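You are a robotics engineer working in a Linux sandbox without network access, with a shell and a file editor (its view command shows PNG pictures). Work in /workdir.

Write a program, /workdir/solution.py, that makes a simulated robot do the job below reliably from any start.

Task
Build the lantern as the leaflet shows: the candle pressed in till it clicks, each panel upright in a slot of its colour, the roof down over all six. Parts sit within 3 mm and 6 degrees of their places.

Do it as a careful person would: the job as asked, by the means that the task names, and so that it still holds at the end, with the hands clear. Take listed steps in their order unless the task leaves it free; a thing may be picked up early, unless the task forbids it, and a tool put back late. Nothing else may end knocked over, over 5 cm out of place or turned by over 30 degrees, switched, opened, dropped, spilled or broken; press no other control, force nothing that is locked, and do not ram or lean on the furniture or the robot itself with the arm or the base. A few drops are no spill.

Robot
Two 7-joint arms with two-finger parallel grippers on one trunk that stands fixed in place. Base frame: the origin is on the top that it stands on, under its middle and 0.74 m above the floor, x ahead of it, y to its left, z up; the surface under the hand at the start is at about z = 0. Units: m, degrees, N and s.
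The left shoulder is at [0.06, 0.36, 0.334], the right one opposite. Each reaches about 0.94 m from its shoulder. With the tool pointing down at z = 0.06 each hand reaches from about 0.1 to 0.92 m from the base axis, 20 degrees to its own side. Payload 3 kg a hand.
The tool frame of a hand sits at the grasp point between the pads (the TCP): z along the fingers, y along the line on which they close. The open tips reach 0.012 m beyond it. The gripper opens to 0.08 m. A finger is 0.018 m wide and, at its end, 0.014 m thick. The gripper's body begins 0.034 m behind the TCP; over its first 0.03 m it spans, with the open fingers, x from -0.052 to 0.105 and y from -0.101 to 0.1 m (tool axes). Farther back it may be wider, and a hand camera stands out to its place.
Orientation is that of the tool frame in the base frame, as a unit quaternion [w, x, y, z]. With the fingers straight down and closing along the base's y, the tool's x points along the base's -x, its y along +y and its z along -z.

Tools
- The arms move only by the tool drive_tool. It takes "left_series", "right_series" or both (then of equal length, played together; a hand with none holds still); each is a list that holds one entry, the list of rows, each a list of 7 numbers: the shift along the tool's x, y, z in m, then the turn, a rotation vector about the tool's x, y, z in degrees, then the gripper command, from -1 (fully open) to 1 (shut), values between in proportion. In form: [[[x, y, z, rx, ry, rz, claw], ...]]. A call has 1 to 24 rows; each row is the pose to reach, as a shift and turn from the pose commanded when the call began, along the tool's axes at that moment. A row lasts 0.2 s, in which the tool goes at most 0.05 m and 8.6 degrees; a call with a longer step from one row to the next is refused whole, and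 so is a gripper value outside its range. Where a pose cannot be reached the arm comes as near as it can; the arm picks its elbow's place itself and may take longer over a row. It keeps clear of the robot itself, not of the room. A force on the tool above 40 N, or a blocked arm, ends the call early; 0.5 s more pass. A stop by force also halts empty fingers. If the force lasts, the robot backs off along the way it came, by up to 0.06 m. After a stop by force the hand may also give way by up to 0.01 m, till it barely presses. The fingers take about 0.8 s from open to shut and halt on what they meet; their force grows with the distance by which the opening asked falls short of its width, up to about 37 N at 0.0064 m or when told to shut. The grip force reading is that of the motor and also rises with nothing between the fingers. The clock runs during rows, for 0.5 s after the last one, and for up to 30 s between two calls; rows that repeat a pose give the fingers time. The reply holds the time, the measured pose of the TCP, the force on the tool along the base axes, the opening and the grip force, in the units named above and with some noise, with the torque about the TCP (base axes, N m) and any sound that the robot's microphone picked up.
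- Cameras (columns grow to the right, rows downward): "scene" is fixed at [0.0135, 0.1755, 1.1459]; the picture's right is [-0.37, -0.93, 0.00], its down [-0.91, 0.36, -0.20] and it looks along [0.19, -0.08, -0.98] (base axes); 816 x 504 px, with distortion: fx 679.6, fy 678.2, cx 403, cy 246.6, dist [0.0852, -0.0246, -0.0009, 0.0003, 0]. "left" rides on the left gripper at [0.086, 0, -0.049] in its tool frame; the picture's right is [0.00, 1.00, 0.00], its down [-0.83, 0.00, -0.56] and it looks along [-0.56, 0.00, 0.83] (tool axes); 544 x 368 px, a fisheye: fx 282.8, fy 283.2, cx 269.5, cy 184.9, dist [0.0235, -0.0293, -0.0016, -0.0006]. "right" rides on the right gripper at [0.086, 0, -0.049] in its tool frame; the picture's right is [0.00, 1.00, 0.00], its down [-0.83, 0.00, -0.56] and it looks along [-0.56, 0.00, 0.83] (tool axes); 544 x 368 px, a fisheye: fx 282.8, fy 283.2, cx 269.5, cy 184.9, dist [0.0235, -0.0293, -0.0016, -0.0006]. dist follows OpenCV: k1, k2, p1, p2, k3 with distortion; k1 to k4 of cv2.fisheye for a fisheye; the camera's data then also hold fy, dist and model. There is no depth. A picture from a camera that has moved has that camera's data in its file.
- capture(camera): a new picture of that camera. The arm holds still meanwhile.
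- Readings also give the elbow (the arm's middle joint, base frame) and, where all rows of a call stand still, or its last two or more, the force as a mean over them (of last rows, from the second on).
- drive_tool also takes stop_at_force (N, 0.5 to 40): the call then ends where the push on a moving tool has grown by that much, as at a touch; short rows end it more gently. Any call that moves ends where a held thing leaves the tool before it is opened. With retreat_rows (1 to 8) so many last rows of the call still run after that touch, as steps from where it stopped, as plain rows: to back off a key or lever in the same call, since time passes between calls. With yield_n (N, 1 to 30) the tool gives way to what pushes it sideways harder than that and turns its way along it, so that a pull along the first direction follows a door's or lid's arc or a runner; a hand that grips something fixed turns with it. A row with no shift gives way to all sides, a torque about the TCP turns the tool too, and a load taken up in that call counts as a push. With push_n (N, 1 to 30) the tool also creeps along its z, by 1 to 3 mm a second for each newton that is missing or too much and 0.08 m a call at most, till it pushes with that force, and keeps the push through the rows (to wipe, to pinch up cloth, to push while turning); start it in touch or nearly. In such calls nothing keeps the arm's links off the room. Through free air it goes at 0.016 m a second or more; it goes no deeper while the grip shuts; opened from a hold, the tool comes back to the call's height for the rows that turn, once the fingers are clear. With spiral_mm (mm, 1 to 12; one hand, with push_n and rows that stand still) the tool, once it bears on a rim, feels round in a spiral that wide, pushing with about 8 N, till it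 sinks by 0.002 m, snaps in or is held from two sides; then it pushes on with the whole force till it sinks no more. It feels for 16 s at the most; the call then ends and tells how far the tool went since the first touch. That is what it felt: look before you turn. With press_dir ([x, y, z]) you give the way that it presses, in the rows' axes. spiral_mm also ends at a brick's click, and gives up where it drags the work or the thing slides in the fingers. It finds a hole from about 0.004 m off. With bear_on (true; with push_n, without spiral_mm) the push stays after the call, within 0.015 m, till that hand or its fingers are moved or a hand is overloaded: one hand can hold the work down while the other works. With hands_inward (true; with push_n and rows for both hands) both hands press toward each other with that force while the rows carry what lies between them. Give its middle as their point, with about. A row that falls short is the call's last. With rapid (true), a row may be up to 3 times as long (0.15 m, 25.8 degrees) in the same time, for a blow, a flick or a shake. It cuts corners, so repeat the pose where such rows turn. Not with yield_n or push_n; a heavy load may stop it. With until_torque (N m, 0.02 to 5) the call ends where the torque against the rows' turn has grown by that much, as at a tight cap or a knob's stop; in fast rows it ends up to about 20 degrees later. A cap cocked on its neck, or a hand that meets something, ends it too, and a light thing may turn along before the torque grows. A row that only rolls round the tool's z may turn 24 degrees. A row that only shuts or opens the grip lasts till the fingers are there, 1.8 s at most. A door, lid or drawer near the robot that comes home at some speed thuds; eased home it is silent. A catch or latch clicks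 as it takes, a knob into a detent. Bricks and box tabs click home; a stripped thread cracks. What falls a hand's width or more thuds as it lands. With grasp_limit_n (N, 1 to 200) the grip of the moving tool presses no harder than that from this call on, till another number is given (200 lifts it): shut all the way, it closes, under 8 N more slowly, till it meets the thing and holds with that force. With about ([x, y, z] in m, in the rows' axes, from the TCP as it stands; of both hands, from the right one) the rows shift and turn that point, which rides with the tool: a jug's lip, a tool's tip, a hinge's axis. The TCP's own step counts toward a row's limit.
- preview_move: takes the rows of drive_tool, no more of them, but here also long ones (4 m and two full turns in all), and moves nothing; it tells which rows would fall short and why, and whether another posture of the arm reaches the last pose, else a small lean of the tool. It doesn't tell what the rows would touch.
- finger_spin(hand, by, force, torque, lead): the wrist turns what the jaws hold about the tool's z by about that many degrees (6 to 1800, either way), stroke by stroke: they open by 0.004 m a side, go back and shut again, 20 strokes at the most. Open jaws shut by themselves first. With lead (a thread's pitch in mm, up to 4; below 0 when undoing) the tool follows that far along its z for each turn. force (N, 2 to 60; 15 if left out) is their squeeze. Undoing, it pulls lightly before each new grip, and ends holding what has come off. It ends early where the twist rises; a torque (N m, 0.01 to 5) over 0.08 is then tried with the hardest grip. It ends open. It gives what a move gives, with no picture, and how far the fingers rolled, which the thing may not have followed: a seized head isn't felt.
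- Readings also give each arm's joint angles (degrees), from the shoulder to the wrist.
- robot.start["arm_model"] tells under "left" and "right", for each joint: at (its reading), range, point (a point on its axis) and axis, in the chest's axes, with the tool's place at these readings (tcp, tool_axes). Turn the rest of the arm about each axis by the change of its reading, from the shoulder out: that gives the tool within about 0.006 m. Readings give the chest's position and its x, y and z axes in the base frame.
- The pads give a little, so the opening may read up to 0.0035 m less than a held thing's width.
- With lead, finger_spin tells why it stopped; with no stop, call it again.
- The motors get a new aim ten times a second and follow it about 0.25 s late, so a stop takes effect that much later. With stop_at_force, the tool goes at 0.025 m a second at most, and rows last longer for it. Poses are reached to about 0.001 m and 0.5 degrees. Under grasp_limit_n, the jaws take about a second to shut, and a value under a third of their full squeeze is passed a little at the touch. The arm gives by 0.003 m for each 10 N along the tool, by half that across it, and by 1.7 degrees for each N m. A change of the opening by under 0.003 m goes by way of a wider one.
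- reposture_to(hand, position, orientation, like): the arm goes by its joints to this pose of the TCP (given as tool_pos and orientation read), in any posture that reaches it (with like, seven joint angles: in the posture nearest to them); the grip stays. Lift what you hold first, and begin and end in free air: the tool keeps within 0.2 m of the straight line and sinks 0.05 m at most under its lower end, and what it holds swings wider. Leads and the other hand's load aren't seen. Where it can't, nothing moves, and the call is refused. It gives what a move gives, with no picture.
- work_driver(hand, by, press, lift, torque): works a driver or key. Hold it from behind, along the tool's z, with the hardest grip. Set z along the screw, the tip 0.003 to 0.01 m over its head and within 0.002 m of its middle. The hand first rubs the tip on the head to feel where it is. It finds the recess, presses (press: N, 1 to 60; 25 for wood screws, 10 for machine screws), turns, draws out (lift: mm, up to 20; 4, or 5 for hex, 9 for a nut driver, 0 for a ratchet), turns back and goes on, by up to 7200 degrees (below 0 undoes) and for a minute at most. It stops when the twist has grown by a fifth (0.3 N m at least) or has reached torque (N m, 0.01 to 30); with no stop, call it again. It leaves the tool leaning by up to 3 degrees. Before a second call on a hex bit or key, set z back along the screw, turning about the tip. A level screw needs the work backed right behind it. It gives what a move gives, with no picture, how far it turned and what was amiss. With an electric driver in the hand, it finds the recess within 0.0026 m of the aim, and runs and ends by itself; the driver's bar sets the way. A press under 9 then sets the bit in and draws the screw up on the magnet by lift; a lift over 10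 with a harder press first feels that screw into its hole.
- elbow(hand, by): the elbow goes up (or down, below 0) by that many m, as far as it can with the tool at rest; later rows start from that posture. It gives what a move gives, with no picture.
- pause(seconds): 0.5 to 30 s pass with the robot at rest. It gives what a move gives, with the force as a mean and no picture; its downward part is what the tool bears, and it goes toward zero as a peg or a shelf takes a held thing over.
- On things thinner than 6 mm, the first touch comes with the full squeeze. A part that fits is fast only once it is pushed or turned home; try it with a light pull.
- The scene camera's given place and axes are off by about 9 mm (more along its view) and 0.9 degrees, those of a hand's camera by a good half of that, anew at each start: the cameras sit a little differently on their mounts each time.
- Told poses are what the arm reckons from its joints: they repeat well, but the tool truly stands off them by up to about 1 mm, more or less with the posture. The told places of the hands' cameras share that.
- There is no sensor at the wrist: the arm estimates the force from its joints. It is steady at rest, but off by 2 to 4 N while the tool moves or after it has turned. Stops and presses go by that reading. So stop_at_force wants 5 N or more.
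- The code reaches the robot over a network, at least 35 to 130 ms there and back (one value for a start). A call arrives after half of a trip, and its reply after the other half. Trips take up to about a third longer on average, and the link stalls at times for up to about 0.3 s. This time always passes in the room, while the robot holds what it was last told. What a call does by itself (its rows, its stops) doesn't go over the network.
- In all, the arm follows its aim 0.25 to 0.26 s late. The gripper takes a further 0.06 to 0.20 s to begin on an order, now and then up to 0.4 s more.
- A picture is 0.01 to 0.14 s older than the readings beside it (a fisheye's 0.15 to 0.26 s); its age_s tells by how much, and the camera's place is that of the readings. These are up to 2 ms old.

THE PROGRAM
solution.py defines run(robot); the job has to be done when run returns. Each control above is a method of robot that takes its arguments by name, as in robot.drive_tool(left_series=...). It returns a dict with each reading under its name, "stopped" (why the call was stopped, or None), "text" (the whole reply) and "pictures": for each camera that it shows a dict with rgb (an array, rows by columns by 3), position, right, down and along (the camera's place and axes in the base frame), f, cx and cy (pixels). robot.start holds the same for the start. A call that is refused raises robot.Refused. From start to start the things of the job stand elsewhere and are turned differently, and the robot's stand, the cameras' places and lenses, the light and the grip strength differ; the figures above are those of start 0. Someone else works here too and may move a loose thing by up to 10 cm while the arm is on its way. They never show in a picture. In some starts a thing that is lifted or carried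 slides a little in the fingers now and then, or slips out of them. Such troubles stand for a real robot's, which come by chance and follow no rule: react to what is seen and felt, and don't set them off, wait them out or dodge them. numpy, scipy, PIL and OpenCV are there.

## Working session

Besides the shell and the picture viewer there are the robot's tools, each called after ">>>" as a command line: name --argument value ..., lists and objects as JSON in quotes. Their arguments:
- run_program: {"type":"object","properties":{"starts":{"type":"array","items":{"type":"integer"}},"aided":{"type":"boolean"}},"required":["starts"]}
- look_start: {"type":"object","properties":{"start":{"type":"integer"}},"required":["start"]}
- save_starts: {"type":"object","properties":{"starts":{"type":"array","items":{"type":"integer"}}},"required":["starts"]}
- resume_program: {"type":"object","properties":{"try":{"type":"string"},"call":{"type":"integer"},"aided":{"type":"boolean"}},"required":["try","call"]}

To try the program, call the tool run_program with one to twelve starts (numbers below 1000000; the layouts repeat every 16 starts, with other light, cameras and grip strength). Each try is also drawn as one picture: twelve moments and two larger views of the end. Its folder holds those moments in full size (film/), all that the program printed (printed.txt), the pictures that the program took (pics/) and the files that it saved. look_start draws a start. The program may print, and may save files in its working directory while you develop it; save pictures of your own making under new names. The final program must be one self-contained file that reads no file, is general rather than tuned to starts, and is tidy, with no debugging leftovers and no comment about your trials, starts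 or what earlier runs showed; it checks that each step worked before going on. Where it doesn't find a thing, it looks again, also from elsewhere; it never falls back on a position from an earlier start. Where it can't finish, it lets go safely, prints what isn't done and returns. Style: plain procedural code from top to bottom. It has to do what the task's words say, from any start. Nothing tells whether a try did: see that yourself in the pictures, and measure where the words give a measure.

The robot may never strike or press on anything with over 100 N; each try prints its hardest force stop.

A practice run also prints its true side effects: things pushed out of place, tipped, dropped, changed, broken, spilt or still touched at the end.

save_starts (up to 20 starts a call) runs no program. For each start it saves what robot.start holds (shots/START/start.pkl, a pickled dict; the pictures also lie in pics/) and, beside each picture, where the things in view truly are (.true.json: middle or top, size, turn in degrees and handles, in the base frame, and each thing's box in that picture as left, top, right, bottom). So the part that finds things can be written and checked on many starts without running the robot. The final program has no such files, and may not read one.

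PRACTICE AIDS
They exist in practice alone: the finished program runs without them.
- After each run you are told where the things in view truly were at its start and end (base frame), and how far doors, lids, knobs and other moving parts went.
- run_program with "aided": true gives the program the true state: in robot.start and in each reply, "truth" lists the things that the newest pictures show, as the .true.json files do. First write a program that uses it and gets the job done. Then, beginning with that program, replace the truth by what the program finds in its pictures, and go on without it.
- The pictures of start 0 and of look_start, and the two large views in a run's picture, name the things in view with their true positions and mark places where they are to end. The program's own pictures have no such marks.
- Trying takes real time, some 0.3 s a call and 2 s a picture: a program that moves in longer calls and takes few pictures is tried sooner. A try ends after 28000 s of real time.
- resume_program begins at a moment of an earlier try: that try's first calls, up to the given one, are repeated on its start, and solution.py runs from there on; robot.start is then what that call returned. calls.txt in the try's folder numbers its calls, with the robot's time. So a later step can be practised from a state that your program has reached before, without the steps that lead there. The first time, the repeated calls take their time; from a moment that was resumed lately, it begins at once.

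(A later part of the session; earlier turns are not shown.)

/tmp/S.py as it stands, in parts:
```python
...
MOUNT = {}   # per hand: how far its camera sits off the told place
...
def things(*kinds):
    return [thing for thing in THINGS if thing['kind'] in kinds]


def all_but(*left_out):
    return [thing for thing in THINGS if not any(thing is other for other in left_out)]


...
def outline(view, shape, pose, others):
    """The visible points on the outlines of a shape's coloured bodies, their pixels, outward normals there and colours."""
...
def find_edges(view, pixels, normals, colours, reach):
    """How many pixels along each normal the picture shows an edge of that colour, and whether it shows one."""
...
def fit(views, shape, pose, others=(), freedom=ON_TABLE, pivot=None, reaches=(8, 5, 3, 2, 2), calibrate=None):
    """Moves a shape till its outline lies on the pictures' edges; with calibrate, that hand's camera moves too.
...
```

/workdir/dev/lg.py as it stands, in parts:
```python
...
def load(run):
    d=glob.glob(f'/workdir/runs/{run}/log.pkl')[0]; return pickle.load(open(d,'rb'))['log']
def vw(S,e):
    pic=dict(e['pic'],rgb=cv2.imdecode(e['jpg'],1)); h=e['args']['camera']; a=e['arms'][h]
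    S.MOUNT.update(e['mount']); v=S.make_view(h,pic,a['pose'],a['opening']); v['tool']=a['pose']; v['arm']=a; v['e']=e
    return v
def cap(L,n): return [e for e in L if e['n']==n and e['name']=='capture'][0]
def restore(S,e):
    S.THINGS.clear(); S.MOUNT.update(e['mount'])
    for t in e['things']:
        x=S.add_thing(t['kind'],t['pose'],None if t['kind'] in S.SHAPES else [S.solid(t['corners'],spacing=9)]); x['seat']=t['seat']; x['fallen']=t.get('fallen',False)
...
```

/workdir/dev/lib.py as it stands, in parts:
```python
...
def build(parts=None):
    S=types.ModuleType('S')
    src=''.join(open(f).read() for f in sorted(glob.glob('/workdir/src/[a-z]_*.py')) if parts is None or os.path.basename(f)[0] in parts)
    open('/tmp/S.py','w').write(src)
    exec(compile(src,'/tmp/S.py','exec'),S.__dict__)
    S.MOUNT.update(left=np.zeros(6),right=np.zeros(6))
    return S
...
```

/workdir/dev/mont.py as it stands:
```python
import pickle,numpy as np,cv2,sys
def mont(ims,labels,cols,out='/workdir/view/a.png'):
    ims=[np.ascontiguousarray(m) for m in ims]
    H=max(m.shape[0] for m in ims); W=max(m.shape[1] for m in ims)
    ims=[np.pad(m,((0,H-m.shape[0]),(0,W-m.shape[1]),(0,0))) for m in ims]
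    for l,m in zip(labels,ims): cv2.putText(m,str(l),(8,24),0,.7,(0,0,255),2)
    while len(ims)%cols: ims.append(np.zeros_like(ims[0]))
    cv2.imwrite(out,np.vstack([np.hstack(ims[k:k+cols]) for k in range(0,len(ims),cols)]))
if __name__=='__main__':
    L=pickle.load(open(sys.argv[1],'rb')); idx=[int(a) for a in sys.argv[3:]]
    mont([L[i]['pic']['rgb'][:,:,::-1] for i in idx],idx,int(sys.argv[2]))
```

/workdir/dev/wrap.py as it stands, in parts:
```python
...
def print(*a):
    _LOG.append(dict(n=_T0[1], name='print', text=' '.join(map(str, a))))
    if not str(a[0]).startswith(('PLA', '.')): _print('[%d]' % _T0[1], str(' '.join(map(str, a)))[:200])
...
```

```bash
cd /workdir; cat src/g_rescue.py src/h_run.py
```

```text
# ---------------------------------------------------------------- picking up what has fallen

def sideways_grips(side, out):
    """Grips on a panel's lower half from two opposite sides, with the camera towards its foot. They leave its top edge to the other hand."""
    return [turn('z', side + back) @ shift(out, 0, z) @ turn('y', 90) @ downward(180) for back in (0, 180) for z in (0.045, 0.03, 0.015)]


def rescue_way(tool):
    return [shift(z=CARRY_HEIGHT) @ tool, shift(z=0.015) @ tool @ shift(z=-0.035), tool @ shift(z=-0.02), tool]


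def rescue_options(thing, pose, placing):
    """How a hand can take a part that lies at this pose, the easiest way first: the strain, the hand, the grip, the width and the opening."""
    kind, options = thing['kind'], []
    for hand in HANDS:
        families = [(grips_for(kind)[0], HANDLING[kind]['width'], HANDLING[kind]['opening'], placing[hand])]
        if kind in COLOURS:
            later = np.full(6, placing[OTHER[hand]].min() + 3)
            families += [(sideways_grips(0, 0.013), 0.0035, 0.024, later), (sideways_grips(90, 0.0105), 0.054, 0.064, later)]
        for grips, width, opening, later in families:
            tips = grid((-0.01, 0.01), (-opening / 2 - 0.014, opening / 2 + 0.014), [0.012])
            usable = [k for k, grip in enumerate(grips) if (pose @ grip)[2, 2] < -0.5 and apply(pose @ grip, tips)[:, 2].min() > -0.0025]
            if usable:
                strain = postures(hand, [rescue_way(pose @ grips[k]) for k in usable], in_the_way_of(thing), opening)[0] + later[usable]
                options += [(cost, hand, grips[k], width, opening) for cost, k in zip(strain, usable) if np.isfinite(cost)]
    return sorted(options, key=lambda option: option[0])


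def feel_down(robot, hand, goal):
    """Moves a hand slowly towards a goal till it touches something."""
    for _ in range(2):
        if distance(ARMS[hand]['pose'], goal) > 0.003:
            drive(robot, hand, goal, 0.004, stop_at_force=6)


def pick_up(robot, thing, hand, grip, width, opening):
    way = lambda: rescue_way(thing['pose'] @ grip)
    set_fingers(robot, hand, opening)
    reach(robot, hand, [way()], in_the_way_of(thing))
    glide(robot, hand, way()[1], rest=2, stop_at_force=15)
    locate(look(robot, hand), thing)
    high, beside, near, at = way()
    glide(robot, hand, near, stop_at_force=10)
    feel_down(robot, hand, at @ shift(z=0.002))
    close_on(robot, hand, thing, grip @ shift(z=(inverse(at) @ ARMS[hand]['pose'])[2, 3]), width)
    glide(robot, hand, beside, 0.008, rest=0)
    glide(robot, hand, high, 0.02)


def hand_over(robot, giver):
    """Passes a panel that is held sideways to the other hand, which takes it by its top edge."""
    taker, thing = OTHER[giver], ARMS[giver]['load']
    handling, (grips, awkwardness) = HANDLING[thing['kind']], grips_for(thing['kind'])
    later = np.minimum(best_placing(taker, thing), 25 + awkwardness)
    ways = lambda tool: [[tool @ thing['in_hand'] @ grip @ shift(z=-back) for back in (0.07, 0.02, 0)] for grip in grips]
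    set_fingers(robot, taker, handling['opening'])
    tools = [shift(0.36, 0.04 * SIDE[giver], 0.34) @ downward(-SIDE[giver] * yaw, -tilt) for yaw in range(30, 151, 30) for tilt in (20, 40, 60)]
    giving, joints = postures(giver, [[tool] for tool in tools], all_but(thing), ARMS[giver]['opening'], thing)
    taking = [(postures(taker, ways(tool), all_but(thing), handling['opening'], other_joints=posture)[0] + later).min()
              for tool, posture in zip(tools, joints)]
    reach(robot, giver, [[tool] for tool in tools], all_but(thing), np.minimum(taking, 100))
    measure_load(look(robot, giver), giver)
    chosen = reach(robot, taker, ways(ARMS[giver]['pose']), all_but(thing), later)
    glide(robot, taker, ways(ARMS[giver]['pose'])[chosen][-1], 0.005, stop_at_force=8)
    close_on(robot, taker, thing, grips[chosen], handling['width'])
    let_go(robot, giver)
    glide(robot, giver, ARMS[giver]['pose'] @ shift(z=-0.06), 0.015)


def laid_flat(pose):
    """The pose that a panel takes when it sinks flat on the table."""
    x, y, _ = apply(pose, [0, 0, 0.0575])
    return shift(x, y, 0.00175) @ turn('ZYZ', (np.degrees(np.arctan2(pose[1, 2], pose[0, 2])), 90, 90)) @ shift(z=-0.0575)


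def slides_freely(thing, offset):
    """Whether a lying panel can be drawn that far without running into anything, and then lies clear."""
    room = lambda pose: np.array([gap_between(dict(thing, pose=pose), other) for other in all_but(thing)])
    flat = laid_flat(thing['pose'])
    return (room(frame(offset) @ flat) > 0.004).all() and all(
        (room(frame(step) @ pose) > np.minimum(room(pose), 0.004) - 0.003).all()
        for pose in (thing['pose'], flat) for step in np.linspace(0, offset, 7)[1:])


def draw_clear(robot, thing, placing):
    """Presses on a lying panel's middle and draws it to a place where it can be taken. Returns whether there was a way."""
    flat, middle, options = laid_flat(thing['pose']), apply(thing['pose'], middle_of(thing['kind'])), []
    tools = [frame(middle) @ downward(yaw, tilt) @ shift(z=-0.022) for tilt in (0, 20, -20) for yaw in range(0, 360, 30)]
    ways = lambda offset: [[shift(z=0.14) @ tool, tool, frame(offset / 2) @ tool, frame(offset) @ tool] for tool in tools]
    leaning = np.repeat([0, 2, 2], 12)
    for radius in (0.025, 0.05, 0.08, 0.11, 0.14, 0.18, 0.22):
        for offset in np.array(ring(radius, 0, 24)):
            if slides_freely(thing, offset):
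                options += [(option[0] + 60 * radius, offset) for option in rescue_options(thing, frame(offset) @ flat, placing)[:1]]
        if len(options) > 6:
            break
    for _, offset in sorted(options, key=lambda option: option[0]):
        strains = {hand: (postures(hand, ways(offset), all_but(thing), 0)[0] + leaning).min() for hand in HANDS}
        hand = min(HANDS, key=strains.get)
        print('PLAN draw', thing['kind'], offset.round(3), hand, round(strains[hand], 1))
        if np.isfinite(strains[hand]):
            set_fingers(robot, hand, 0)
            tool = tools[reach(robot, hand, ways(offset), all_but(thing), leaning)]
            glide(robot, hand, tool, stop_at_force=10)
            feel_down(robot, hand, shift(z=-0.02) @ tool)
            start = ARMS[hand]['pose']
            drive(robot, hand, frame(offset) @ start, 0.005, push_n=7, press_dir=(-start[2, :3]).tolist())
            drive(robot, hand, shift(z=0.15) @ ARMS[hand]['pose'], 0.03)
            thing['pose'] = frame(offset) @ flat
            return True
    return False


def best_placing(hand, thing):
    """Per grip, the least strain with which a hand brings a part to one of its open places."""
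    return np.min([placing_strain(hand, kind, things('base')[0], seat, thing) for kind, seat in open_steps() if kind == thing['kind']], 0)


def rescue(robot, thing):
    """Picks up a fallen part. A panel that no hand can take where it lies is drawn clear first. Returns whether the part is held."""
    placing = {hand: best_placing(hand, thing) for hand in HANDS}
    if thing['kind'] in COLOURS:
        placing = {hand: np.minimum(placing[hand], placing[OTHER[hand]].min() + 25) for hand in HANDS}
    for draws_left in (2, 1, 0):
        for option in rescue_options(thing, thing['pose'], placing)[:1]:
            print('PLAN pick', thing['kind'], round(option[0], 1), option[1], option[2][:3, 3].round(3), option[3])
            pick_up(robot, thing, *option[1:])
            return True
        if not (draws_left and thing['kind'] in COLOURS and abs(thing['pose'][2, 1]) > 0.6 and draw_clear(robot, thing, placing)):
            return False
        examine(robot, thing)
        if missing_kinds().count(thing['kind']):
            raise Trouble('%s is lost from sight' % name_of(thing['kind']))


# ---------------------------------------------------------------- the job

def fetch(robot, kind, seat):
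    """Takes the part for a step: of two panels the one that leaves the easier work for the opposite slot. Returns whether it could."""
    parts = [part for part in loose(kind) if not part['fallen']]
    plans = [plan(part, seat) for part in parts]
    later = [plan(part, turn('z', 180) @ seat)[0] for part in parts[::-1]] if len(parts) == 2 else [0]
    for now, _, part in sorted(zip(plans, later, parts), key=lambda option: min(option[0][0], 200) + min(option[1], 100)):
        print('PLAN', kind, part['pose'][:2, 3].round(3), now[1], round(now[0], 1))
        if np.isfinite(now[0]):
            take(robot, now[1], part, now[2])
            return True
    return False


def holding():
    return [hand for hand in HANDS if ARMS[hand]['load']]


def deliver(robot, seat=None):
    """Builds in the part that is held, at the given seat or any open one. A panel that needs another grip is stood in a holder."""
    if held_sideways(ARMS[holding()[0]]['load']):
        hand_over(robot, holding()[0])
    hand = holding()[0]
    kind = ARMS[hand]['load']['kind']
    seats = [seat] if seat is not None else [seat for step, seat in open_steps() if step == kind]
    if not (place(robot, hand, things('base')[0], seats) or kind in COLOURS and stand_in_holder(robot, hand, seats)):
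        raise Trouble('the %s hand cannot bring %s to its place' % (hand, name_of(kind)))


def do_one(robot, steps):
    """Does one of the steps, that of a fallen part first."""
    for part in loose(*[kind for kind, _ in steps]):
        if part['fallen'] and rescue(robot, part):
            return deliver(robot)
    for kind, seat in steps:
        if fetch(robot, kind, seat):
            return deliver(robot, seat)
    raise Trouble('neither hand can get %s' % name_of(steps[0][0]))


def build(robot):
    """Does the leaflet's steps that are still open. A panel that cannot be had yet waits for the others."""
    if holding():
        deliver(robot)
    if open_steps()[:1] and open_steps()[0][0] == 'candle':
        do_one(robot, open_steps()[:1])
    for host in things('base', 'holder'):
        make_room(robot, host)
    for _ in range(2 * len(STEPS)):
        if open_steps():
            do_one(robot, [(kind, seat) for kind, seat in open_steps() if kind in COLOURS] or open_steps())


def inspect(robot):
    """Looks at the finished lantern from two sides and checks that the roof is down and straight."""
    base, roof = things('base')[0], things('roof')[0]
    hand = min(HANDS, key=lambda hand: distance(ARMS[hand]['pose'], base['pose']))
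    views = look_around(robot, hand, apply(base['pose'], [0, 0, 0.08]), [(0.27, (-15, 0)), (0.27, (-15, 0))])
    move_thing(base, fit(views, base['shape'], base['pose'], occluders(base))[0])
    pose, shares = fit(views, roof['shape'], roof['pose'], occluders(roof), FREE)
    print('PLACED roof', (inverse(roof['pose']) @ pose)[:3, 3].round(4), round(angle(pose, roof['pose']), 1), shares.round(2))
    if shares.max() < 0.4 or distance(pose, roof['pose']) > 0.003 or angle(pose, roof['pose']) > 4:
        roof.update(pose=pose, seat=None)
        raise Trouble('the roof does not sit right')


def put_down(robot, hand):
    """Lets go of a part that cannot be built in: into a holder if it is a panel, else low over a free spot of the table."""
    arm, thing = ARMS[hand], ARMS[hand]['load']
    try:
        if thing['kind'] in COLOURS and not held_sideways(thing) and stand_in_holder(robot, hand, SLOTS):
            return
        low = -apply(downward(0) @ thing['in_hand'], corners_of(thing['shape']))[:, 2].min()
        spots = [spot for spot in grid(np.arange(0.15, 0.45, 0.05), np.arange(-0.5, 0.5, 0.05), [0.01])
                 if all(gap_to(other, spot) > 0.09 for other in all_but(thing))]
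        if spots:
            reach(robot, hand, [[shift(x, y, low + z) @ downward(0) for z in (CARRY_HEIGHT, 0.02)] for x, y, _ in spots], all_but(thing))
    except Trouble as trouble:
        print(trouble)
    if arm['load']:
        feel_down(robot, hand, shift(z=-apply(thing['pose'], corners_of(thing['shape']))[:, 2].min()) @ arm['pose'])
        let_go(robot, hand)


def rise(robot):
    for hand, arm in ARMS.items():
        if arm['pose'][2, 3] < 0.25:
            drive(robot, hand, shift(z=0.3 - arm['pose'][2, 3]) @ arm['pose'], 0.04)


def work(robot):
    """Builds and checks the lantern. After any trouble it looks the table over again and goes on from what it finds."""
    for attempt in range(8):
        try:
            rise(robot)
            survey(robot, attempt)
            build(robot)
            if not open_steps():
                inspect(robot)
                return
        except Trouble as trouble:
            print(trouble)


def run(robot):
    THINGS.clear()
    HOMES.clear()
    for hand in HANDS:
        ARMS[hand] = dict(model=load_model(hand, robot.start), claw=-1.0, load=None, shunned=[])
        MOUNT[hand] = np.zeros(6)
    take_readings(robot.start)
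    work(robot)
    try:
        for hand in holding():
            rise(robot)
            put_down(robot, hand)
        rise(robot)
    except Trouble as trouble:
        print(trouble)
    if open_steps():
        print('Not done: %s.' % ', '.join(name_of(kind) for kind, _ in open_steps()))
```

```bash
cd /workdir/dev; cat wrap.py; cat mk.sh; cat lg.py; cat an.py; cat pr2.py; cat res.py; ls ../runs | tail -20
```

```text
# ======== development wrapper: logging and a wall-clock guard
import time as _time, pickle as _pickle
_LOG = []
_T0 = [0, 0]
class _Spy:
    def __init__(self, robot):
        self._r = robot; self.start = robot.start; self.Refused = robot.Refused
    def __getattr__(self, name):
        f = getattr(self._r, name)
        def call(**k):
            if _time.time() - _T0[0] > _LIMIT or _T0[1] > 900:
                raise SystemExit('guard')
            _T0[1] += 1
            try:
                r = f(**k)
            except self._r.Refused as e:
                _LOG.append(dict(n=_T0[1], name=name, args=k, refused=str(e))); _T0[1] -= 0
                raise
            odd = [l for l in r['text'].split('\n') if not l.startswith(('left_', 'right_', 'chest', 'clock', 'left joints allow', 'right joints allow', 'taken'))]
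            e = dict(n=_T0[1], name=name, args=k, reply={a: b for a, b in r.items() if a != 'pictures'}, odd=odd, wall=_time.time() - _T0[0])
            if name == 'capture':
                e.update(arms={h: dict(a, load=a['load'] and dict(kind=a['load']['kind'], in_hand=a['load']['in_hand'], grip=a['load']['grip'], width=a['load']['width'])) for h, a in ARMS.items()},
                         mount=dict(MOUNT), things=[dict(kind=t['kind'], pose=t['pose'], seat=t['seat'], fallen=t['fallen'], corners=t['hull']['corners']) for t in THINGS],
                         jpg=cv2.imencode('.png', r['pictures'][k['camera']]['rgb'])[1], pic={a: b for a, b in r['pictures'][k['camera']].items() if a != 'rgb'})
            _LOG.append(e)
            return r
        return call
_fit = fit
_QUIET = [False]
_best_fit = best_fit
def best_fit(view, shape, guesses, *a):
    start = len(_LOG)
    out = _best_fit(view, shape, guesses, *a)
    fits = _LOG[start:]
    _LOG[start:] = [dict(fits[0], pose=out[0], shares=np.array([out[1]]), first=out[0] is fits[0]['pose'])]
    return out
def fit(views, shape, pose, *a, **k):
    out = _fit(views, shape, pose, *a, **k)
    _LOG.append(dict(n=_T0[1], name='fit', kind=[n for n, s in SHAPES.items() if s[0] is shape[0]], before=pose, pose=out[0], shares=out[1], held=len(a) > 2))
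    return out
_print = print
def print(*a):
    _LOG.append(dict(n=_T0[1], name='print', text=' '.join(map(str, a))))
    if not str(a[0]).startswith(('PLA', '.')): _print('[%d]' % _T0[1], str(' '.join(map(str, a)))[:200])
_run = run
def run(robot):
    _T0[:] = _time.time(), 0; _LOG.clear()
    try:
        _run(_Spy(robot))
    except SystemExit:
        _print('GUARD')
    finally:
        _pickle.dump(dict(log=_LOG, start={a: b for a, b in robot.start.items() if a != 'pictures'}), open('log.pkl', 'wb'))
        _print('calls', _T0[1], 'wall %.0f' % (_time.time() - _T0[0]), 'began', _time.strftime('%H:%M:%S', _time.gmtime(_T0[0])), 'built', sum(t['seat'] is not None for t in THINGS))
#!/bin/bash
# usage: mk.sh [final | limit seconds [extra file]]
cat /workdir/src/[a-z]_*.py > /workdir/solution.py
if [ "$1" != final ]; then [ -n "$2" ] && cat $2 >> /workdir/solution.py; echo "_LIMIT = ${1:-900}" >> /workdir/solution.py; cat /workdir/dev/wrap.py >> /workdir/solution.py; fi
python -m py_compile /workdir/solution.py && wc -l /workdir/solution.py
from lib import *
def load(run):
    d=glob.glob(f'/workdir/runs/{run}/log.pkl')[0]; return pickle.load(open(d,'rb'))['log']
def vw(S,e):
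    pic=dict(e['pic'],rgb=cv2.imdecode(e['jpg'],1)); h=e['args']['camera']; a=e['arms'][h]
    S.MOUNT.update(e['mount']); v=S.make_view(h,pic,a['pose'],a['opening']); v['tool']=a['pose']; v['arm']=a; v['e']=e
    return v
def cap(L,n): return [e for e in L if e['n']==n and e['name']=='capture'][0]
def restore(S,e):
    S.THINGS.clear(); S.MOUNT.update(e['mount'])
    for t in e['things']:
        x=S.add_thing(t['kind'],t['pose'],None if t['kind'] in S.SHAPES else [S.solid(t['corners'],spacing=9)]); x['seat']=t['seat']; x['fallen']=t.get('fallen',False)
def show(L,a=0,b=9999,moves=True):
    for e in L:
        if not a<=e['n']<=b: continue
        if e['name']=='print': print(e['n'],'   >>',e['text'])
        elif e['name']=='fit':
            d=np.linalg.inv(e['before'])@e['pose']; from scipy.spatial.transform import Rotation as R
            print(e['n'],'   fit',e['kind'],(e['pose'][:3,3]*1e3).round(1),yaw(e['pose']),'d',(d[:3,3]*1e3).round(1),R.from_matrix(d[:3,:3]).as_rotvec(degrees=True).round(1),e['shares'].round(2))
        elif 'refused' in e: print(e['n'],e['name'],'REFUSED',e['refused'])
        elif e['name']=='capture':
            if moves: print(e['n'],'capture',e['args']['camera'])
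        elif moves or e['odd'] or e['reply']['stopped']:
            r=e['reply']; h=e['args'].get('hand') or ('left' if 'left_series' in e['args'] else 'right')
            print(e['n'],e['name'][:5],h[0],r[h+'_tool_pos'],'F',r[h+'_ft_force'],'op',r[h+'_opening'],'t',r['clock'],r['stopped'] or '',' | '.join(e['odd'])[:220])
if __name__=='__main__':
    L=load(sys.argv[1]); a=sys.argv[2:]
    if a and a[0]=='pics':
        S=build('ab'); ns=list(map(int,a[2:])); mont([cv2.imdecode(cap(L,n)['jpg'],1)[:,:,::-1] for n in ns],ns,int(a[1]))
    elif a: show(L,int(a[0]),int(a[1]))
    else: show(L,moves=False)
# anomalies in runs: python an.py glob
from lg import *
from scipy.spatial.transform import Rotation as R
for d in sorted(glob.glob(f'/workdir/runs/{sys.argv[1]}*/log.pkl')):
    r=d.split('/')[-2]; L=load(r); out=[]; held=[]
    for e in L:
        if e['name']=='fit' and len(e['shares'])==1 and e['kind']:
            dd=np.linalg.inv(e['before'])@e['pose']; mid=np.array([0,0,.1 if e['kind'][0] in('pink','green','orange') else 0,1]); m=((dd@mid)-mid)[:3]*1e3
            if np.linalg.norm(m)>4.5 or e['shares'][0]<0.42: out.append(f"{e['n']}:{e['kind'][0]} {m[:2].round(0)} {e['shares'][0]:.2f}")
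        if e['name']=='print':
            t=e['text']
            if t.startswith('.held'): held.append(t.split()[1][0]); 
            elif t.startswith('PLAN') and t.split()[1] in('candle','roof','pink','green','orange'): held.append(' ')
            elif not t.startswith('PLACED'): out.append(f"{e['n']}>>{t[:70]}")
    print(r,''.join(held)); print('    ',' | '.join(out))
from lg import *
from scipy.spatial.transform import Rotation as R
S=build('abcdef'); H=pickle.load(open('placed.pkl','rb')); A=[]
FR=np.array(eval(sys.argv[1]))
for i,(r,e,f) in enumerate(H):
    restore(S,e); v=vw(S,e); th=min(S.things(f['kind'][0]),key=lambda t:S.distance(t['pose'],f['before']))
    if th['seat'] is None: continue
    try: S.locate(v,S.things('base')[0])
    except S.Trouble as t: print(i,t); continue
    G=[th['pose']@S.shift(z=z) for z in (0,.006,.012)]
    P,sh=S.best_fit(v,th['shape'],G,S.all_but(th),FR,None); d=S.inverse(th['pose'])@P
    a=np.r_[S.apply(d,[0,0,.0575])*1e3-[0,0,57.5],R.from_matrix(d[:3,:3]).as_rotvec(degrees=True),sh]; A.append(a)
    if np.abs(a[:3]).max()>2.2 or np.abs(a[3:6]).max()>2.5 or sh<.5: print(i,r,e['n'],a.round(1),f['shares'].round(2))
A=np.array(A); print(len(A),'median',np.median(A,0),'\np90',np.percentile(np.abs(A),90,axis=0))
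# usage: res.py RUN CAPTURE body.py [limit]  -> solution.py that restores the program's state at that capture and runs body(robot)
from lg import *
import base64,subprocess
L=load(sys.argv[1]); n=int(sys.argv[2]); e=cap(L,n)
blob=base64.b64encode(pickle.dumps(dict(arms=e['arms'],mount=e['mount'],things=e['things']))).decode()
open('/tmp/extra.py','w').write('''

def _restore(robot):
    import base64, pickle
    s = pickle.loads(base64.b64decode(%r))
    THINGS.clear(); MOUNT.update(s['mount']); ARMS.update(s['arms'])
    for t in s['things']:
        x = add_thing(t['kind'], t['pose'], None if t['kind'] in SHAPES else [solid(t['corners'], spacing=9)])
        x.update({k: v for k, v in t.items() if k != 'corners'})
    for a in ARMS.values():
        if a['load']:
            x = min(things(a['load']['kind']), key=lambda t: distance(t['pose'], a['pose'] @ a['load']['in_hand']))
            x.update(in_hand=a['load']['in_hand'], width=a['load']['width']); a['load'] = x
''' % blob + open(sys.argv[3]).read() + '''
def run(robot):
    _restore(robot); body(robot)
''')
subprocess.run(['./mk.sh',sys.argv[4] if len(sys.argv)>4 else '800','/tmp/extra.py'])
020_start11
020_start12
020_start14
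020_start2
020_start6
020_start7
021_start11
022_start100
022_start101
022_start102
022_start103
022_start104
022_start105
023_start101
024_start106
024_start107
024_start108
024_start109
024_start110
024_start111
```

```bash
cd /workdir/dev; cat mock.py; cat mockall.sh; cat x6.py
```

```text
from lib import *; from lay import *
import time,copy
from scipy.spatial.transform import Rotation as R
class Refused(Exception): pass
class Mock:
    """Kinematic stand-in: the world is the program's own belief."""
    Refused=Refused
    def __init__(s,S,n,mod=None):
        s.S=S; s.start=setup(S,n)
        if mod: mod(S)
        s.world=list(S.THINGS); s.q={h:np.array(s.start[h+'_joint angles']) for h in S.HANDS}; s.open={h:.08 for h in S.HANDS}
        s.calls=0; s.pics=0; s.clock=0; s.mingap=1; s.width=0
    def reply(s,stopped=None,text=''):
        r=dict(stopped=stopped,text=text); s.calls+=1
        if s.calls>1500: raise SystemExit('calls')
        for h in s.S.HANDS:
            T=s.S.forward(h,s.q[h])[0][0]; x,y,z,w=R.from_matrix(T[:3,:3]).as_quat()
            r.update({h+'_tool_pos':T[:3,3],h+'_orientation':[w,x,y,z],h+'_joint angles':s.q[h],h+'_opening':s.open[h],h+'_ft_force':[0,0,0]})
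        return r
    def capture(s,camera): s.pics+=1; return dict(pictures={camera:None})
    def reposture_to(s,hand,position,orientation,like):
        s.clock+=.9+np.abs(np.array(like)-s.q[hand]).max()/35; s.q[hand]=np.array(like); return s.reply()
    def drive_tool(s,left_series=None,right_series=None,stop_at_force=None,**k):
        S=s.S; h='left' if left_series else 'right'; rows=(left_series or right_series)[0]; assert 1<=len(rows)<=24
        T0=S.forward(h,s.q[h])[0][0]; prev=np.zeros(6); s.clock+=.5+.2*len(rows); t=S.ARMS[h]['load']
        for row in rows:
            d=np.array(row[:6])-prev; prev=np.array(row[:6]); assert np.linalg.norm(d[:3])<=.05 and np.linalg.norm(d[3:])<=8.6,(d,)
            G=T0@S.frame(row[:3],R.from_rotvec(row[3:6],degrees=True).as_matrix())
            if t and stop_at_force:
                P=G@t['in_hand']; z=S.apply(P,t['hull']['corners'])[:,2].min() if t['kind']!='roof' else P[2,3]
                over=[w['kind'] for w in S.things('base','holder') if S.gap_to(w,[*P[:2,3],.01])<0]
                floor=0 if not over else .111 if t['kind']=='roof' else .006
                if z<floor-.0015:
                    s.q[h]=S.solve(h,S.shift(z=floor-z)@G,s.q[h][None],15)[0][0]; return s.reply('force','heard: snap')
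            q,ok=S.solve(h,G,s.q[h][None],15); s.q[h]=q[0]
            if not ok[0]: return s.reply()
            want=.04*(1-row[6]); s.open[h]=want if want>1e-6 else (t['width'] if t else s.width)-.0005
        return s.reply()
def trial(S,n,mod=None,quiet=False):
    m=Mock(S,n,mod); out=[]
    S.print=lambda *a: out.append(' '.join(map(str,a)))
    S.make_view=lambda hand,*a: dict(hand=hand,fingers=[])
    def find(views):
        S.THINGS[:]=m.world; return []
    S.find_things=find
    def fit(views,shape,pose,*a,calibrate=None,**k):
        if calibrate: S.MOUNT[calibrate]=np.ones(6)*1e-9
        return pose,np.ones(len(views))
    if not hasattr(S,'_close'): S._close=S.close_on
    def close(robot,hand,thing,grip,width): m.width=width; S._close(robot,hand,thing,grip,width)
    S.close_on=close
    S.measure_panel=lambda view,tool,thing:(tool@thing['in_hand'],1)
    S.fit=fit; t=time.time(); S.run(m)
    built=sum(t['seat'] is not None for t in S.THINGS)
    if not quiet: print(n,'built',built,'calls',m.calls,'pics',m.pics,'clock %.0f cpu %.0f'%(m.clock,time.time()-t),' '.join('{%s}'%o[10:] if 'drag' in o else o.split()[-2][0]+o.split()[-1] for o in out if o.startswith('PLAN')),[o for o in out if not o.startswith(('PLA','.'))],flush=True)
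    return built,out
if __name__=='__main__':
    S=build()
    for n in map(int,sys.argv[1:]): trial(S,n)
export OMP_NUM_THREADS=1; cd /workdir/dev; (python mock.py 0 1 2 3 4 5 6 7 > /tmp/m1.txt 2>&1 &  python mock.py 8 9 10 11 12 13 14 15 > /tmp/m2.txt 2>&1; wait); cat /tmp/m1.txt /tmp/m2.txt | cut -c1-500

_take = take
_DROP = {}
def take(robot, hand, thing, later_strain):
    _take(robot, hand, thing, later_strain)
    if not _DROP:
        rng = np.random.default_rng(int(abs(MOUNT['left'][0]) * 1e9))
        _DROP.update(rng=rng, left=int(rng.integers(_DROP_RANGE[0], _DROP_RANGE[1] + 1)) + 1)
    _DROP['left'] -= 1
    if _DROP['left'] == 0:
        rng, arm = _DROP['rng'], ARMS[hand]
        t = rng.uniform(0, 0.8)
        d = t * (things('base')[0]['pose'][:2, 3] - arm['pose'][:2, 3]); d *= min(1, 0.17 / (np.linalg.norm(d) + 1e-9))
        goal = shift(*d, 0.02 * t) @ arm['pose'] @ turn('y', rng.uniform(-8, 8)) @ turn('x', rng.uniform(-8, 8)) @ turn('z', t * rng.uniform(-40, 40))
        rel = inverse(arm['pose']) @ goal
        whole = np.r_[rel[:3, 3], Rotation.from_matrix(rel[:3, :3]).as_rotvec(degrees=True)]
        claw = 1 - (thing['width'] + 0.006) / 0.04
        rows = [[*(whole * k / 8).tolist(), 1 if k < 6 else claw] for k in range(1, 9)] + [[*whole.tolist(), claw]] * 3
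        take_readings(robot.drive_tool(**{hand + '_series': [rows]}))
        print('forced drop', thing['kind'], round(t, 2), arm['pose'][:3, 3].round(3))
        drive(robot, hand, arm['pose'], 1, rest=0)
        drive(robot, hand, arm['pose'], 1, rest=2)
_DROP_RANGE = (1, 6)
```

```bash
cd /workdir/dev; for r in 024_start107 024_start109 024_start106 024_start108; do echo == $r; python lg.py $r 0 45 | grep -E "fit|>>|capture" | cut -c1-200 | head -24; done
```

```text
== 024_start107
4 capture left
6 capture left
8 capture left
13 capture right
16 capture right
18 capture right
20 capture right
23 capture right
26 capture right
26    fit ['base'] [ 350.5 -149.6   -0. ] 59.4 d [ 1.6 -1.9 -0. ] [ 0.  -0.  -0.6] [0.37 0.65 0.86 0.69 0.67 0.78]
26    >> the base did not look as expected
32 capture left
34 capture left
36 capture left
41 capture right
43 capture right
45 capture right
== 024_start109
4 capture left
7 capture left
9 capture left
14 capture right
17 capture right
19 capture right
21 capture right
24 capture right
27 capture right
27    fit ['base'] [ 348.6 -194.2   -0. ] 96.9 d [-2.7 -4.3 -0. ] [0.  0.  0.9] [0.26 0.82 0.63 0.7  0.54 0.83]
27    >> the base did not look as expected
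33 capture left
35 capture left
37 capture left
42 capture right
44 capture right
== 024_start106
4 capture left
7 capture left
9 capture left
14 capture right
16 capture right
18 capture right
20 capture right
23 capture right
26 capture right
26    fit ['base'] [ 274.4 -122.2   -0. ] 51.2 d [-2.4 -7.2 -0. ] [-0.  -0.  -2.8] [0.63 0.62 0.57 0.68 0.64 0.78]
32 capture left
34 capture left
37 capture left
37    fit ['base'] [ 272.5 -122.7   -0. ] 51.7 d [-1.6  1.2  0. ] [-0.   0.   0.5] [0.77 0.75 0.61 0.68 0.74 0.79]
37    fit ['base'] [ 273.4 -122.5   -0. ] 51.6 d [ 0.7 -0.6  0. ] [-0.  -0.  -0.1] [0.72 0.73 0.79 0.71 0.62 0.65]
37    fit ['roof'] [ 220.3 -427.4    0. ] -3.0 d [ 0.3 -7.4  0. ] [-0.  0. -3.] [0.   0.89 0.94 1.   0.99 0.99]
37    fit ['holder'] [269.9 283.3  -0. ] 107.9 d [-13.9  -1.7  -0. ] [ 0.  -0.  -0.1] [0.49 0.38 0.39 0.7  0.2  0.12]
37    fit ['holder'] [380.4 259.5  -0. ] 90.1 d [-12.5  -0.4  -0. ] [ 0.  -0.   0.1] [0.59 0.46 0.45 0.31 0.1  0.12]
37    fit ['candle'] [ 414.5 -458.4    0. ] -0.0 d [ 0.5 -6.4  0. ] [-0. -0. -0.] [0.   0.77 0.82 1.   0.92 0.87]
37    fit ['green'] [268.9 281.7   6. ] 106.6 d [-7.5 -2.7  0. ] [ 0.2  0.  -1.4] [0.57 0.39 0.76 0.   0.   0.05]
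37    fit ['green'] [382.  346.4   6. ] 89.6 d [-19.6   2.    0. ] [-0.7 -0.  -0.4] [0.64 0.69 0.77 0.   0.   0.  ]
37    fit ['pink'] [295.1 202.    6. ] 106.1 d [-8.6 -0.5  0. ] [-0.1 -0.  -1.9] [0.69 0.23 0.93 0.   0.11 0.  ]
37    fit ['pink'] [385.5 261.    6. ] 94.1 d [-17.3  -0.8   0. ] [-1.9 -0.  -4.9] [0.54 0.59 0.51 0.   0.06 0.21]
37    fit ['orange'] [386.  175.5   6. ] 90.0 d [-10.5  -4.   -0. ] [-2.2 -0.2 -0. ] [0.66 0.45 0.95 0.   0.53 0.17]
== 024_start108
4 capture left
7 capture left
9 capture left
14 capture right
17 capture right
19 capture right
21 capture right
24 capture right
27 capture right
27    fit ['base'] [ 277.9 -161.6   -0. ] 167.6 d [-5.   4.7 -0. ] [ 0.  -0.  -0.4] [0.62 0.72 0.53 0.62 0.69 0.79]
32 capture left
34 capture left
37 capture left
37    fit ['base'] [ 277.1 -161.5   -0. ] 167.6 d [ 0.8  0.  -0. ] [ 0. -0. -0.] [0.62 0.82 0.45 0.86 0.36 0.79]
37    fit ['base'] [ 277.5 -161.6   -0. ] 167.8 d [-0.4  0.1  0. ] [0.  0.  0.2] [0.85 0.4  0.75 0.64 0.65 0.79]
37    fit ['roof'] [ 253.4 -474.     0. ] 46.2 d [-13.5  -5.9   0. ] [-0.   0.  -1.8] [0.   0.55 0.99 1.   0.98 0.99]
37    fit ['holder'] [387.2 120.5   0. ] 80.7 d [-1.  -3.4  0. ] [ 0.   0.  -0.3] [0.39 0.54 0.48 0.54 0.59 0.5 ]
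37    fit ['holder'] [180.2  62.3   0. ] 109.8 d [-6.1 -0.   0. ] [-0.  -0.  -1.2] [0.52 0.46 0.63 0.54 0.55 0.53]
37    fit ['candle'] [ 375.3 -333.6    0. ] -0.0 d [ 1.3 -9.6  0. ] [-0. -0. -0.] [0.   0.32 0.92 0.71 0.89 0.97]
37    fit ['green'] [177.4  59.1   6. ] 110.3 d [-12.7  -3.6  -0. ] [1.9 0.1 2.3] [0.77 0.87 0.86 0.   0.26 0.55]
37    fit ['green'] [402.1 206.3   5.9] 81.0 d [-2.4 -8.6 -0.1] [-0.7 -0.1  0. ] [0.77 0.86 0.81 0.   0.36 0.7 ]
37    fit ['pink'] [384.1 121.    5.9] 81.6 d [-3.  -4.1 -0.1] [ 1.5  0.1 -8.4] [0.61 0.67 0.98 0.   0.76 0.76]
37    fit ['pink'] [208.  -19.1   6.1] 109.5 d [-9.9 -7.3  0.1] [ 0.6 -0.   1.5] [0.55 0.21 0.89 0.16 0.62 0.87]
37    fit ['orange'] [150.  141.5   6. ] 110.9 d [-12.5  -4.4   0. ] [0.8 0.  2.9] [0.93 0.95 0.9  0.   0.53 0.57]
```

```bash
cd /workdir/dev; cat lib.py; cat > cal1.py <<'E'
from lg import *
S=build('abcde')
ims=[]
for r,ns,far in (('024_start107',(20,23,26),(13,16,18)),('024_start109',(21,24,27),(14,17,19))):
    L=load(r); e=cap(L,ns[-1]); restore(S,e); V=[vw(S,cap(L,n)) for n in ns+far]; S.MOUNT['right']=np.zeros(6)
    base=S.things('base')[0]
    pose,sh=S.fit(V,base['shape'],base['pose'],S.all_but(base),reaches=(20,14,10,7,5,3,2,2),calibrate='right'); print(sh.round(2),S.MOUNT['right'].round(4))
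    f=[x for x in L if x['name']=='fit' and len(x['shares'])==6]; print([x['shares'].round(2) for x in f[:3]]); print([x for x in L if x['name']=='capture'][-1]['mount']['right'].round(4))
    for v in V[:3]:
        im=np.clip(v['image'],0,255).astype(np.uint8).copy()
        pts,px,nm,col=S.outline(v,base['shape'],pose,[(t['shape'],t['pose']) for t in S.all_but(base)])
        off,found=S.find_edges(v,px,nm,col,2)
        for p,o,f in zip(px,off,found): cv2.circle(im,tuple(p.round().astype(int)),0,(0,0,255) if f and abs(o)<1.2 else (255,0,0))
        c=px.mean(0).astype(int); ims.append(cv2.resize(im[max(c[1]-120,0):c[1]+120,max(c[0]-150,0):c[0]+150],(600,480)))
mont(ims,range(6),3)
E
python cal1.py
```

```text
import types,glob,numpy as np,cv2,pickle,json,os,sys
from mont import mont
np.set_printoptions(precision=3,suppress=True,linewidth=200)
def build(parts=None):
    S=types.ModuleType('S')
    src=''.join(open(f).read() for f in sorted(glob.glob('/workdir/src/[a-z]_*.py')) if parts is None or os.path.basename(f)[0] in parts)
    open('/tmp/S.py','w').write(src)
    exec(compile(src,'/tmp/S.py','exec'),S.__dict__)
    S.MOUNT.update(left=np.zeros(6),right=np.zeros(6))
    return S
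def scene_px(p,pts):
    R=np.array([p[k] for k in ('right','down','along')]); c=(np.array(pts)-p['position'])@R.T
    uv,_=cv2.projectPoints(c,np.zeros(3),np.zeros(3),np.array([[p['f'],0,p['cx']],[0,p['fy'],p['cy']],[0,0,1]]),np.array(p['dist']))
    return uv[:,0],c[:,2]
def view_of(S,hand,pic,opening=0.08,tool=None):
    from scipy.spatial.transform import Rotation as R
    pic={k:(np.array(v) if isinstance(v,list) else v) for k,v in pic.items()}
    if tool is None:
        cam=S.frame(pic['position'],R.from_matrix(np.array([pic[k] for k in ('right','down','along')]).T).as_matrix())
        C=S.frame([.086,0,-.049],R.from_matrix(np.array([[0,1,0],[-.827,0,-.562],[-.562,0,.827]]).T).as_matrix())
        tool=cam@np.linalg.inv(C)
    v=S.make_view(hand,pic,tool,opening); v['tool']=tool
    return v
def draw(S,view,items,zoom=2,crop=None,others=(),fingers=True):
    im=np.clip(view['image'][:,:,::-1],0,255).astype(np.uint8)
    im=cv2.resize(im,None,fx=zoom,fy=zoom,interpolation=cv2.INTER_CUBIC); allp=[]
    for shape,T in items:
        pts,uv,n,col=S.outline(view,shape,T,[(t['shape'],t['pose']) for t in others])
        if not len(uv): continue
        allp.append(uv); sh,found=S.find_edges(view,uv,n,col,2)
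        for p,s,f in zip(uv,sh,found):
            q=((p+0.5)*zoom-0.5)*16
            cv2.circle(im,(int(q[0]),int(q[1])),18,(255,255,0) if f and abs(s)<1.2 else (0,0,255),-1,cv2.LINE_AA,4)
    if fingers:
        for shape,T in view['fingers']:
            for part in shape: cv2.polylines(im,[cv2.convexHull((S.project(view,S.apply(T,part['corners']))*zoom).astype(np.int32))],True,(0,255,255),1)
    if crop and allp:
        uv=np.vstack(allp); x0,y0=(np.maximum(uv.min(0)-15,0)*zoom).astype(int); x1,y1=((uv.max(0)+15)*zoom).astype(int)
        im=im[y0:y1,x0:x1]; z=min(crop/im.shape[0],crop/im.shape[1]); im=cv2.resize(im,None,fx=z,fy=z)
    return im
def yaw(T): return round(float(np.degrees(np.arctan2(T[1,0],T[0,0]))),1)
[0.37 0.65 0.86 0.69 0.67 0.78] [ 0.005 -0.001  0.01  -0.005  0.004  0.   ]
[array([0.37, 0.65, 0.86, 0.69, 0.67, 0.78]), array([0.63, 0.74, 0.77, 0.79, 0.69, 0.75]), array([0.82, 0.78, 0.69, 0.  , 0.73, 0.76])]
[ 0.005 -0.001  0.01  -0.004  0.005  0.002]
[0.26 0.82 0.63 0.7  0.54 0.83] [-0.002  0.002 -0.007 -0.008  0.001  0.003]
[array([0.26, 0.82, 0.63, 0.7 , 0.54, 0.83]), array([0.65, 0.79, 0.67, 0.87, 0.61, 0.84]), array([0.63, 0.62, 0.73, 0.  , 0.85, 0.65])]
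[-0.001  0.002 -0.008 -0.007 -0.004  0.   ]
```

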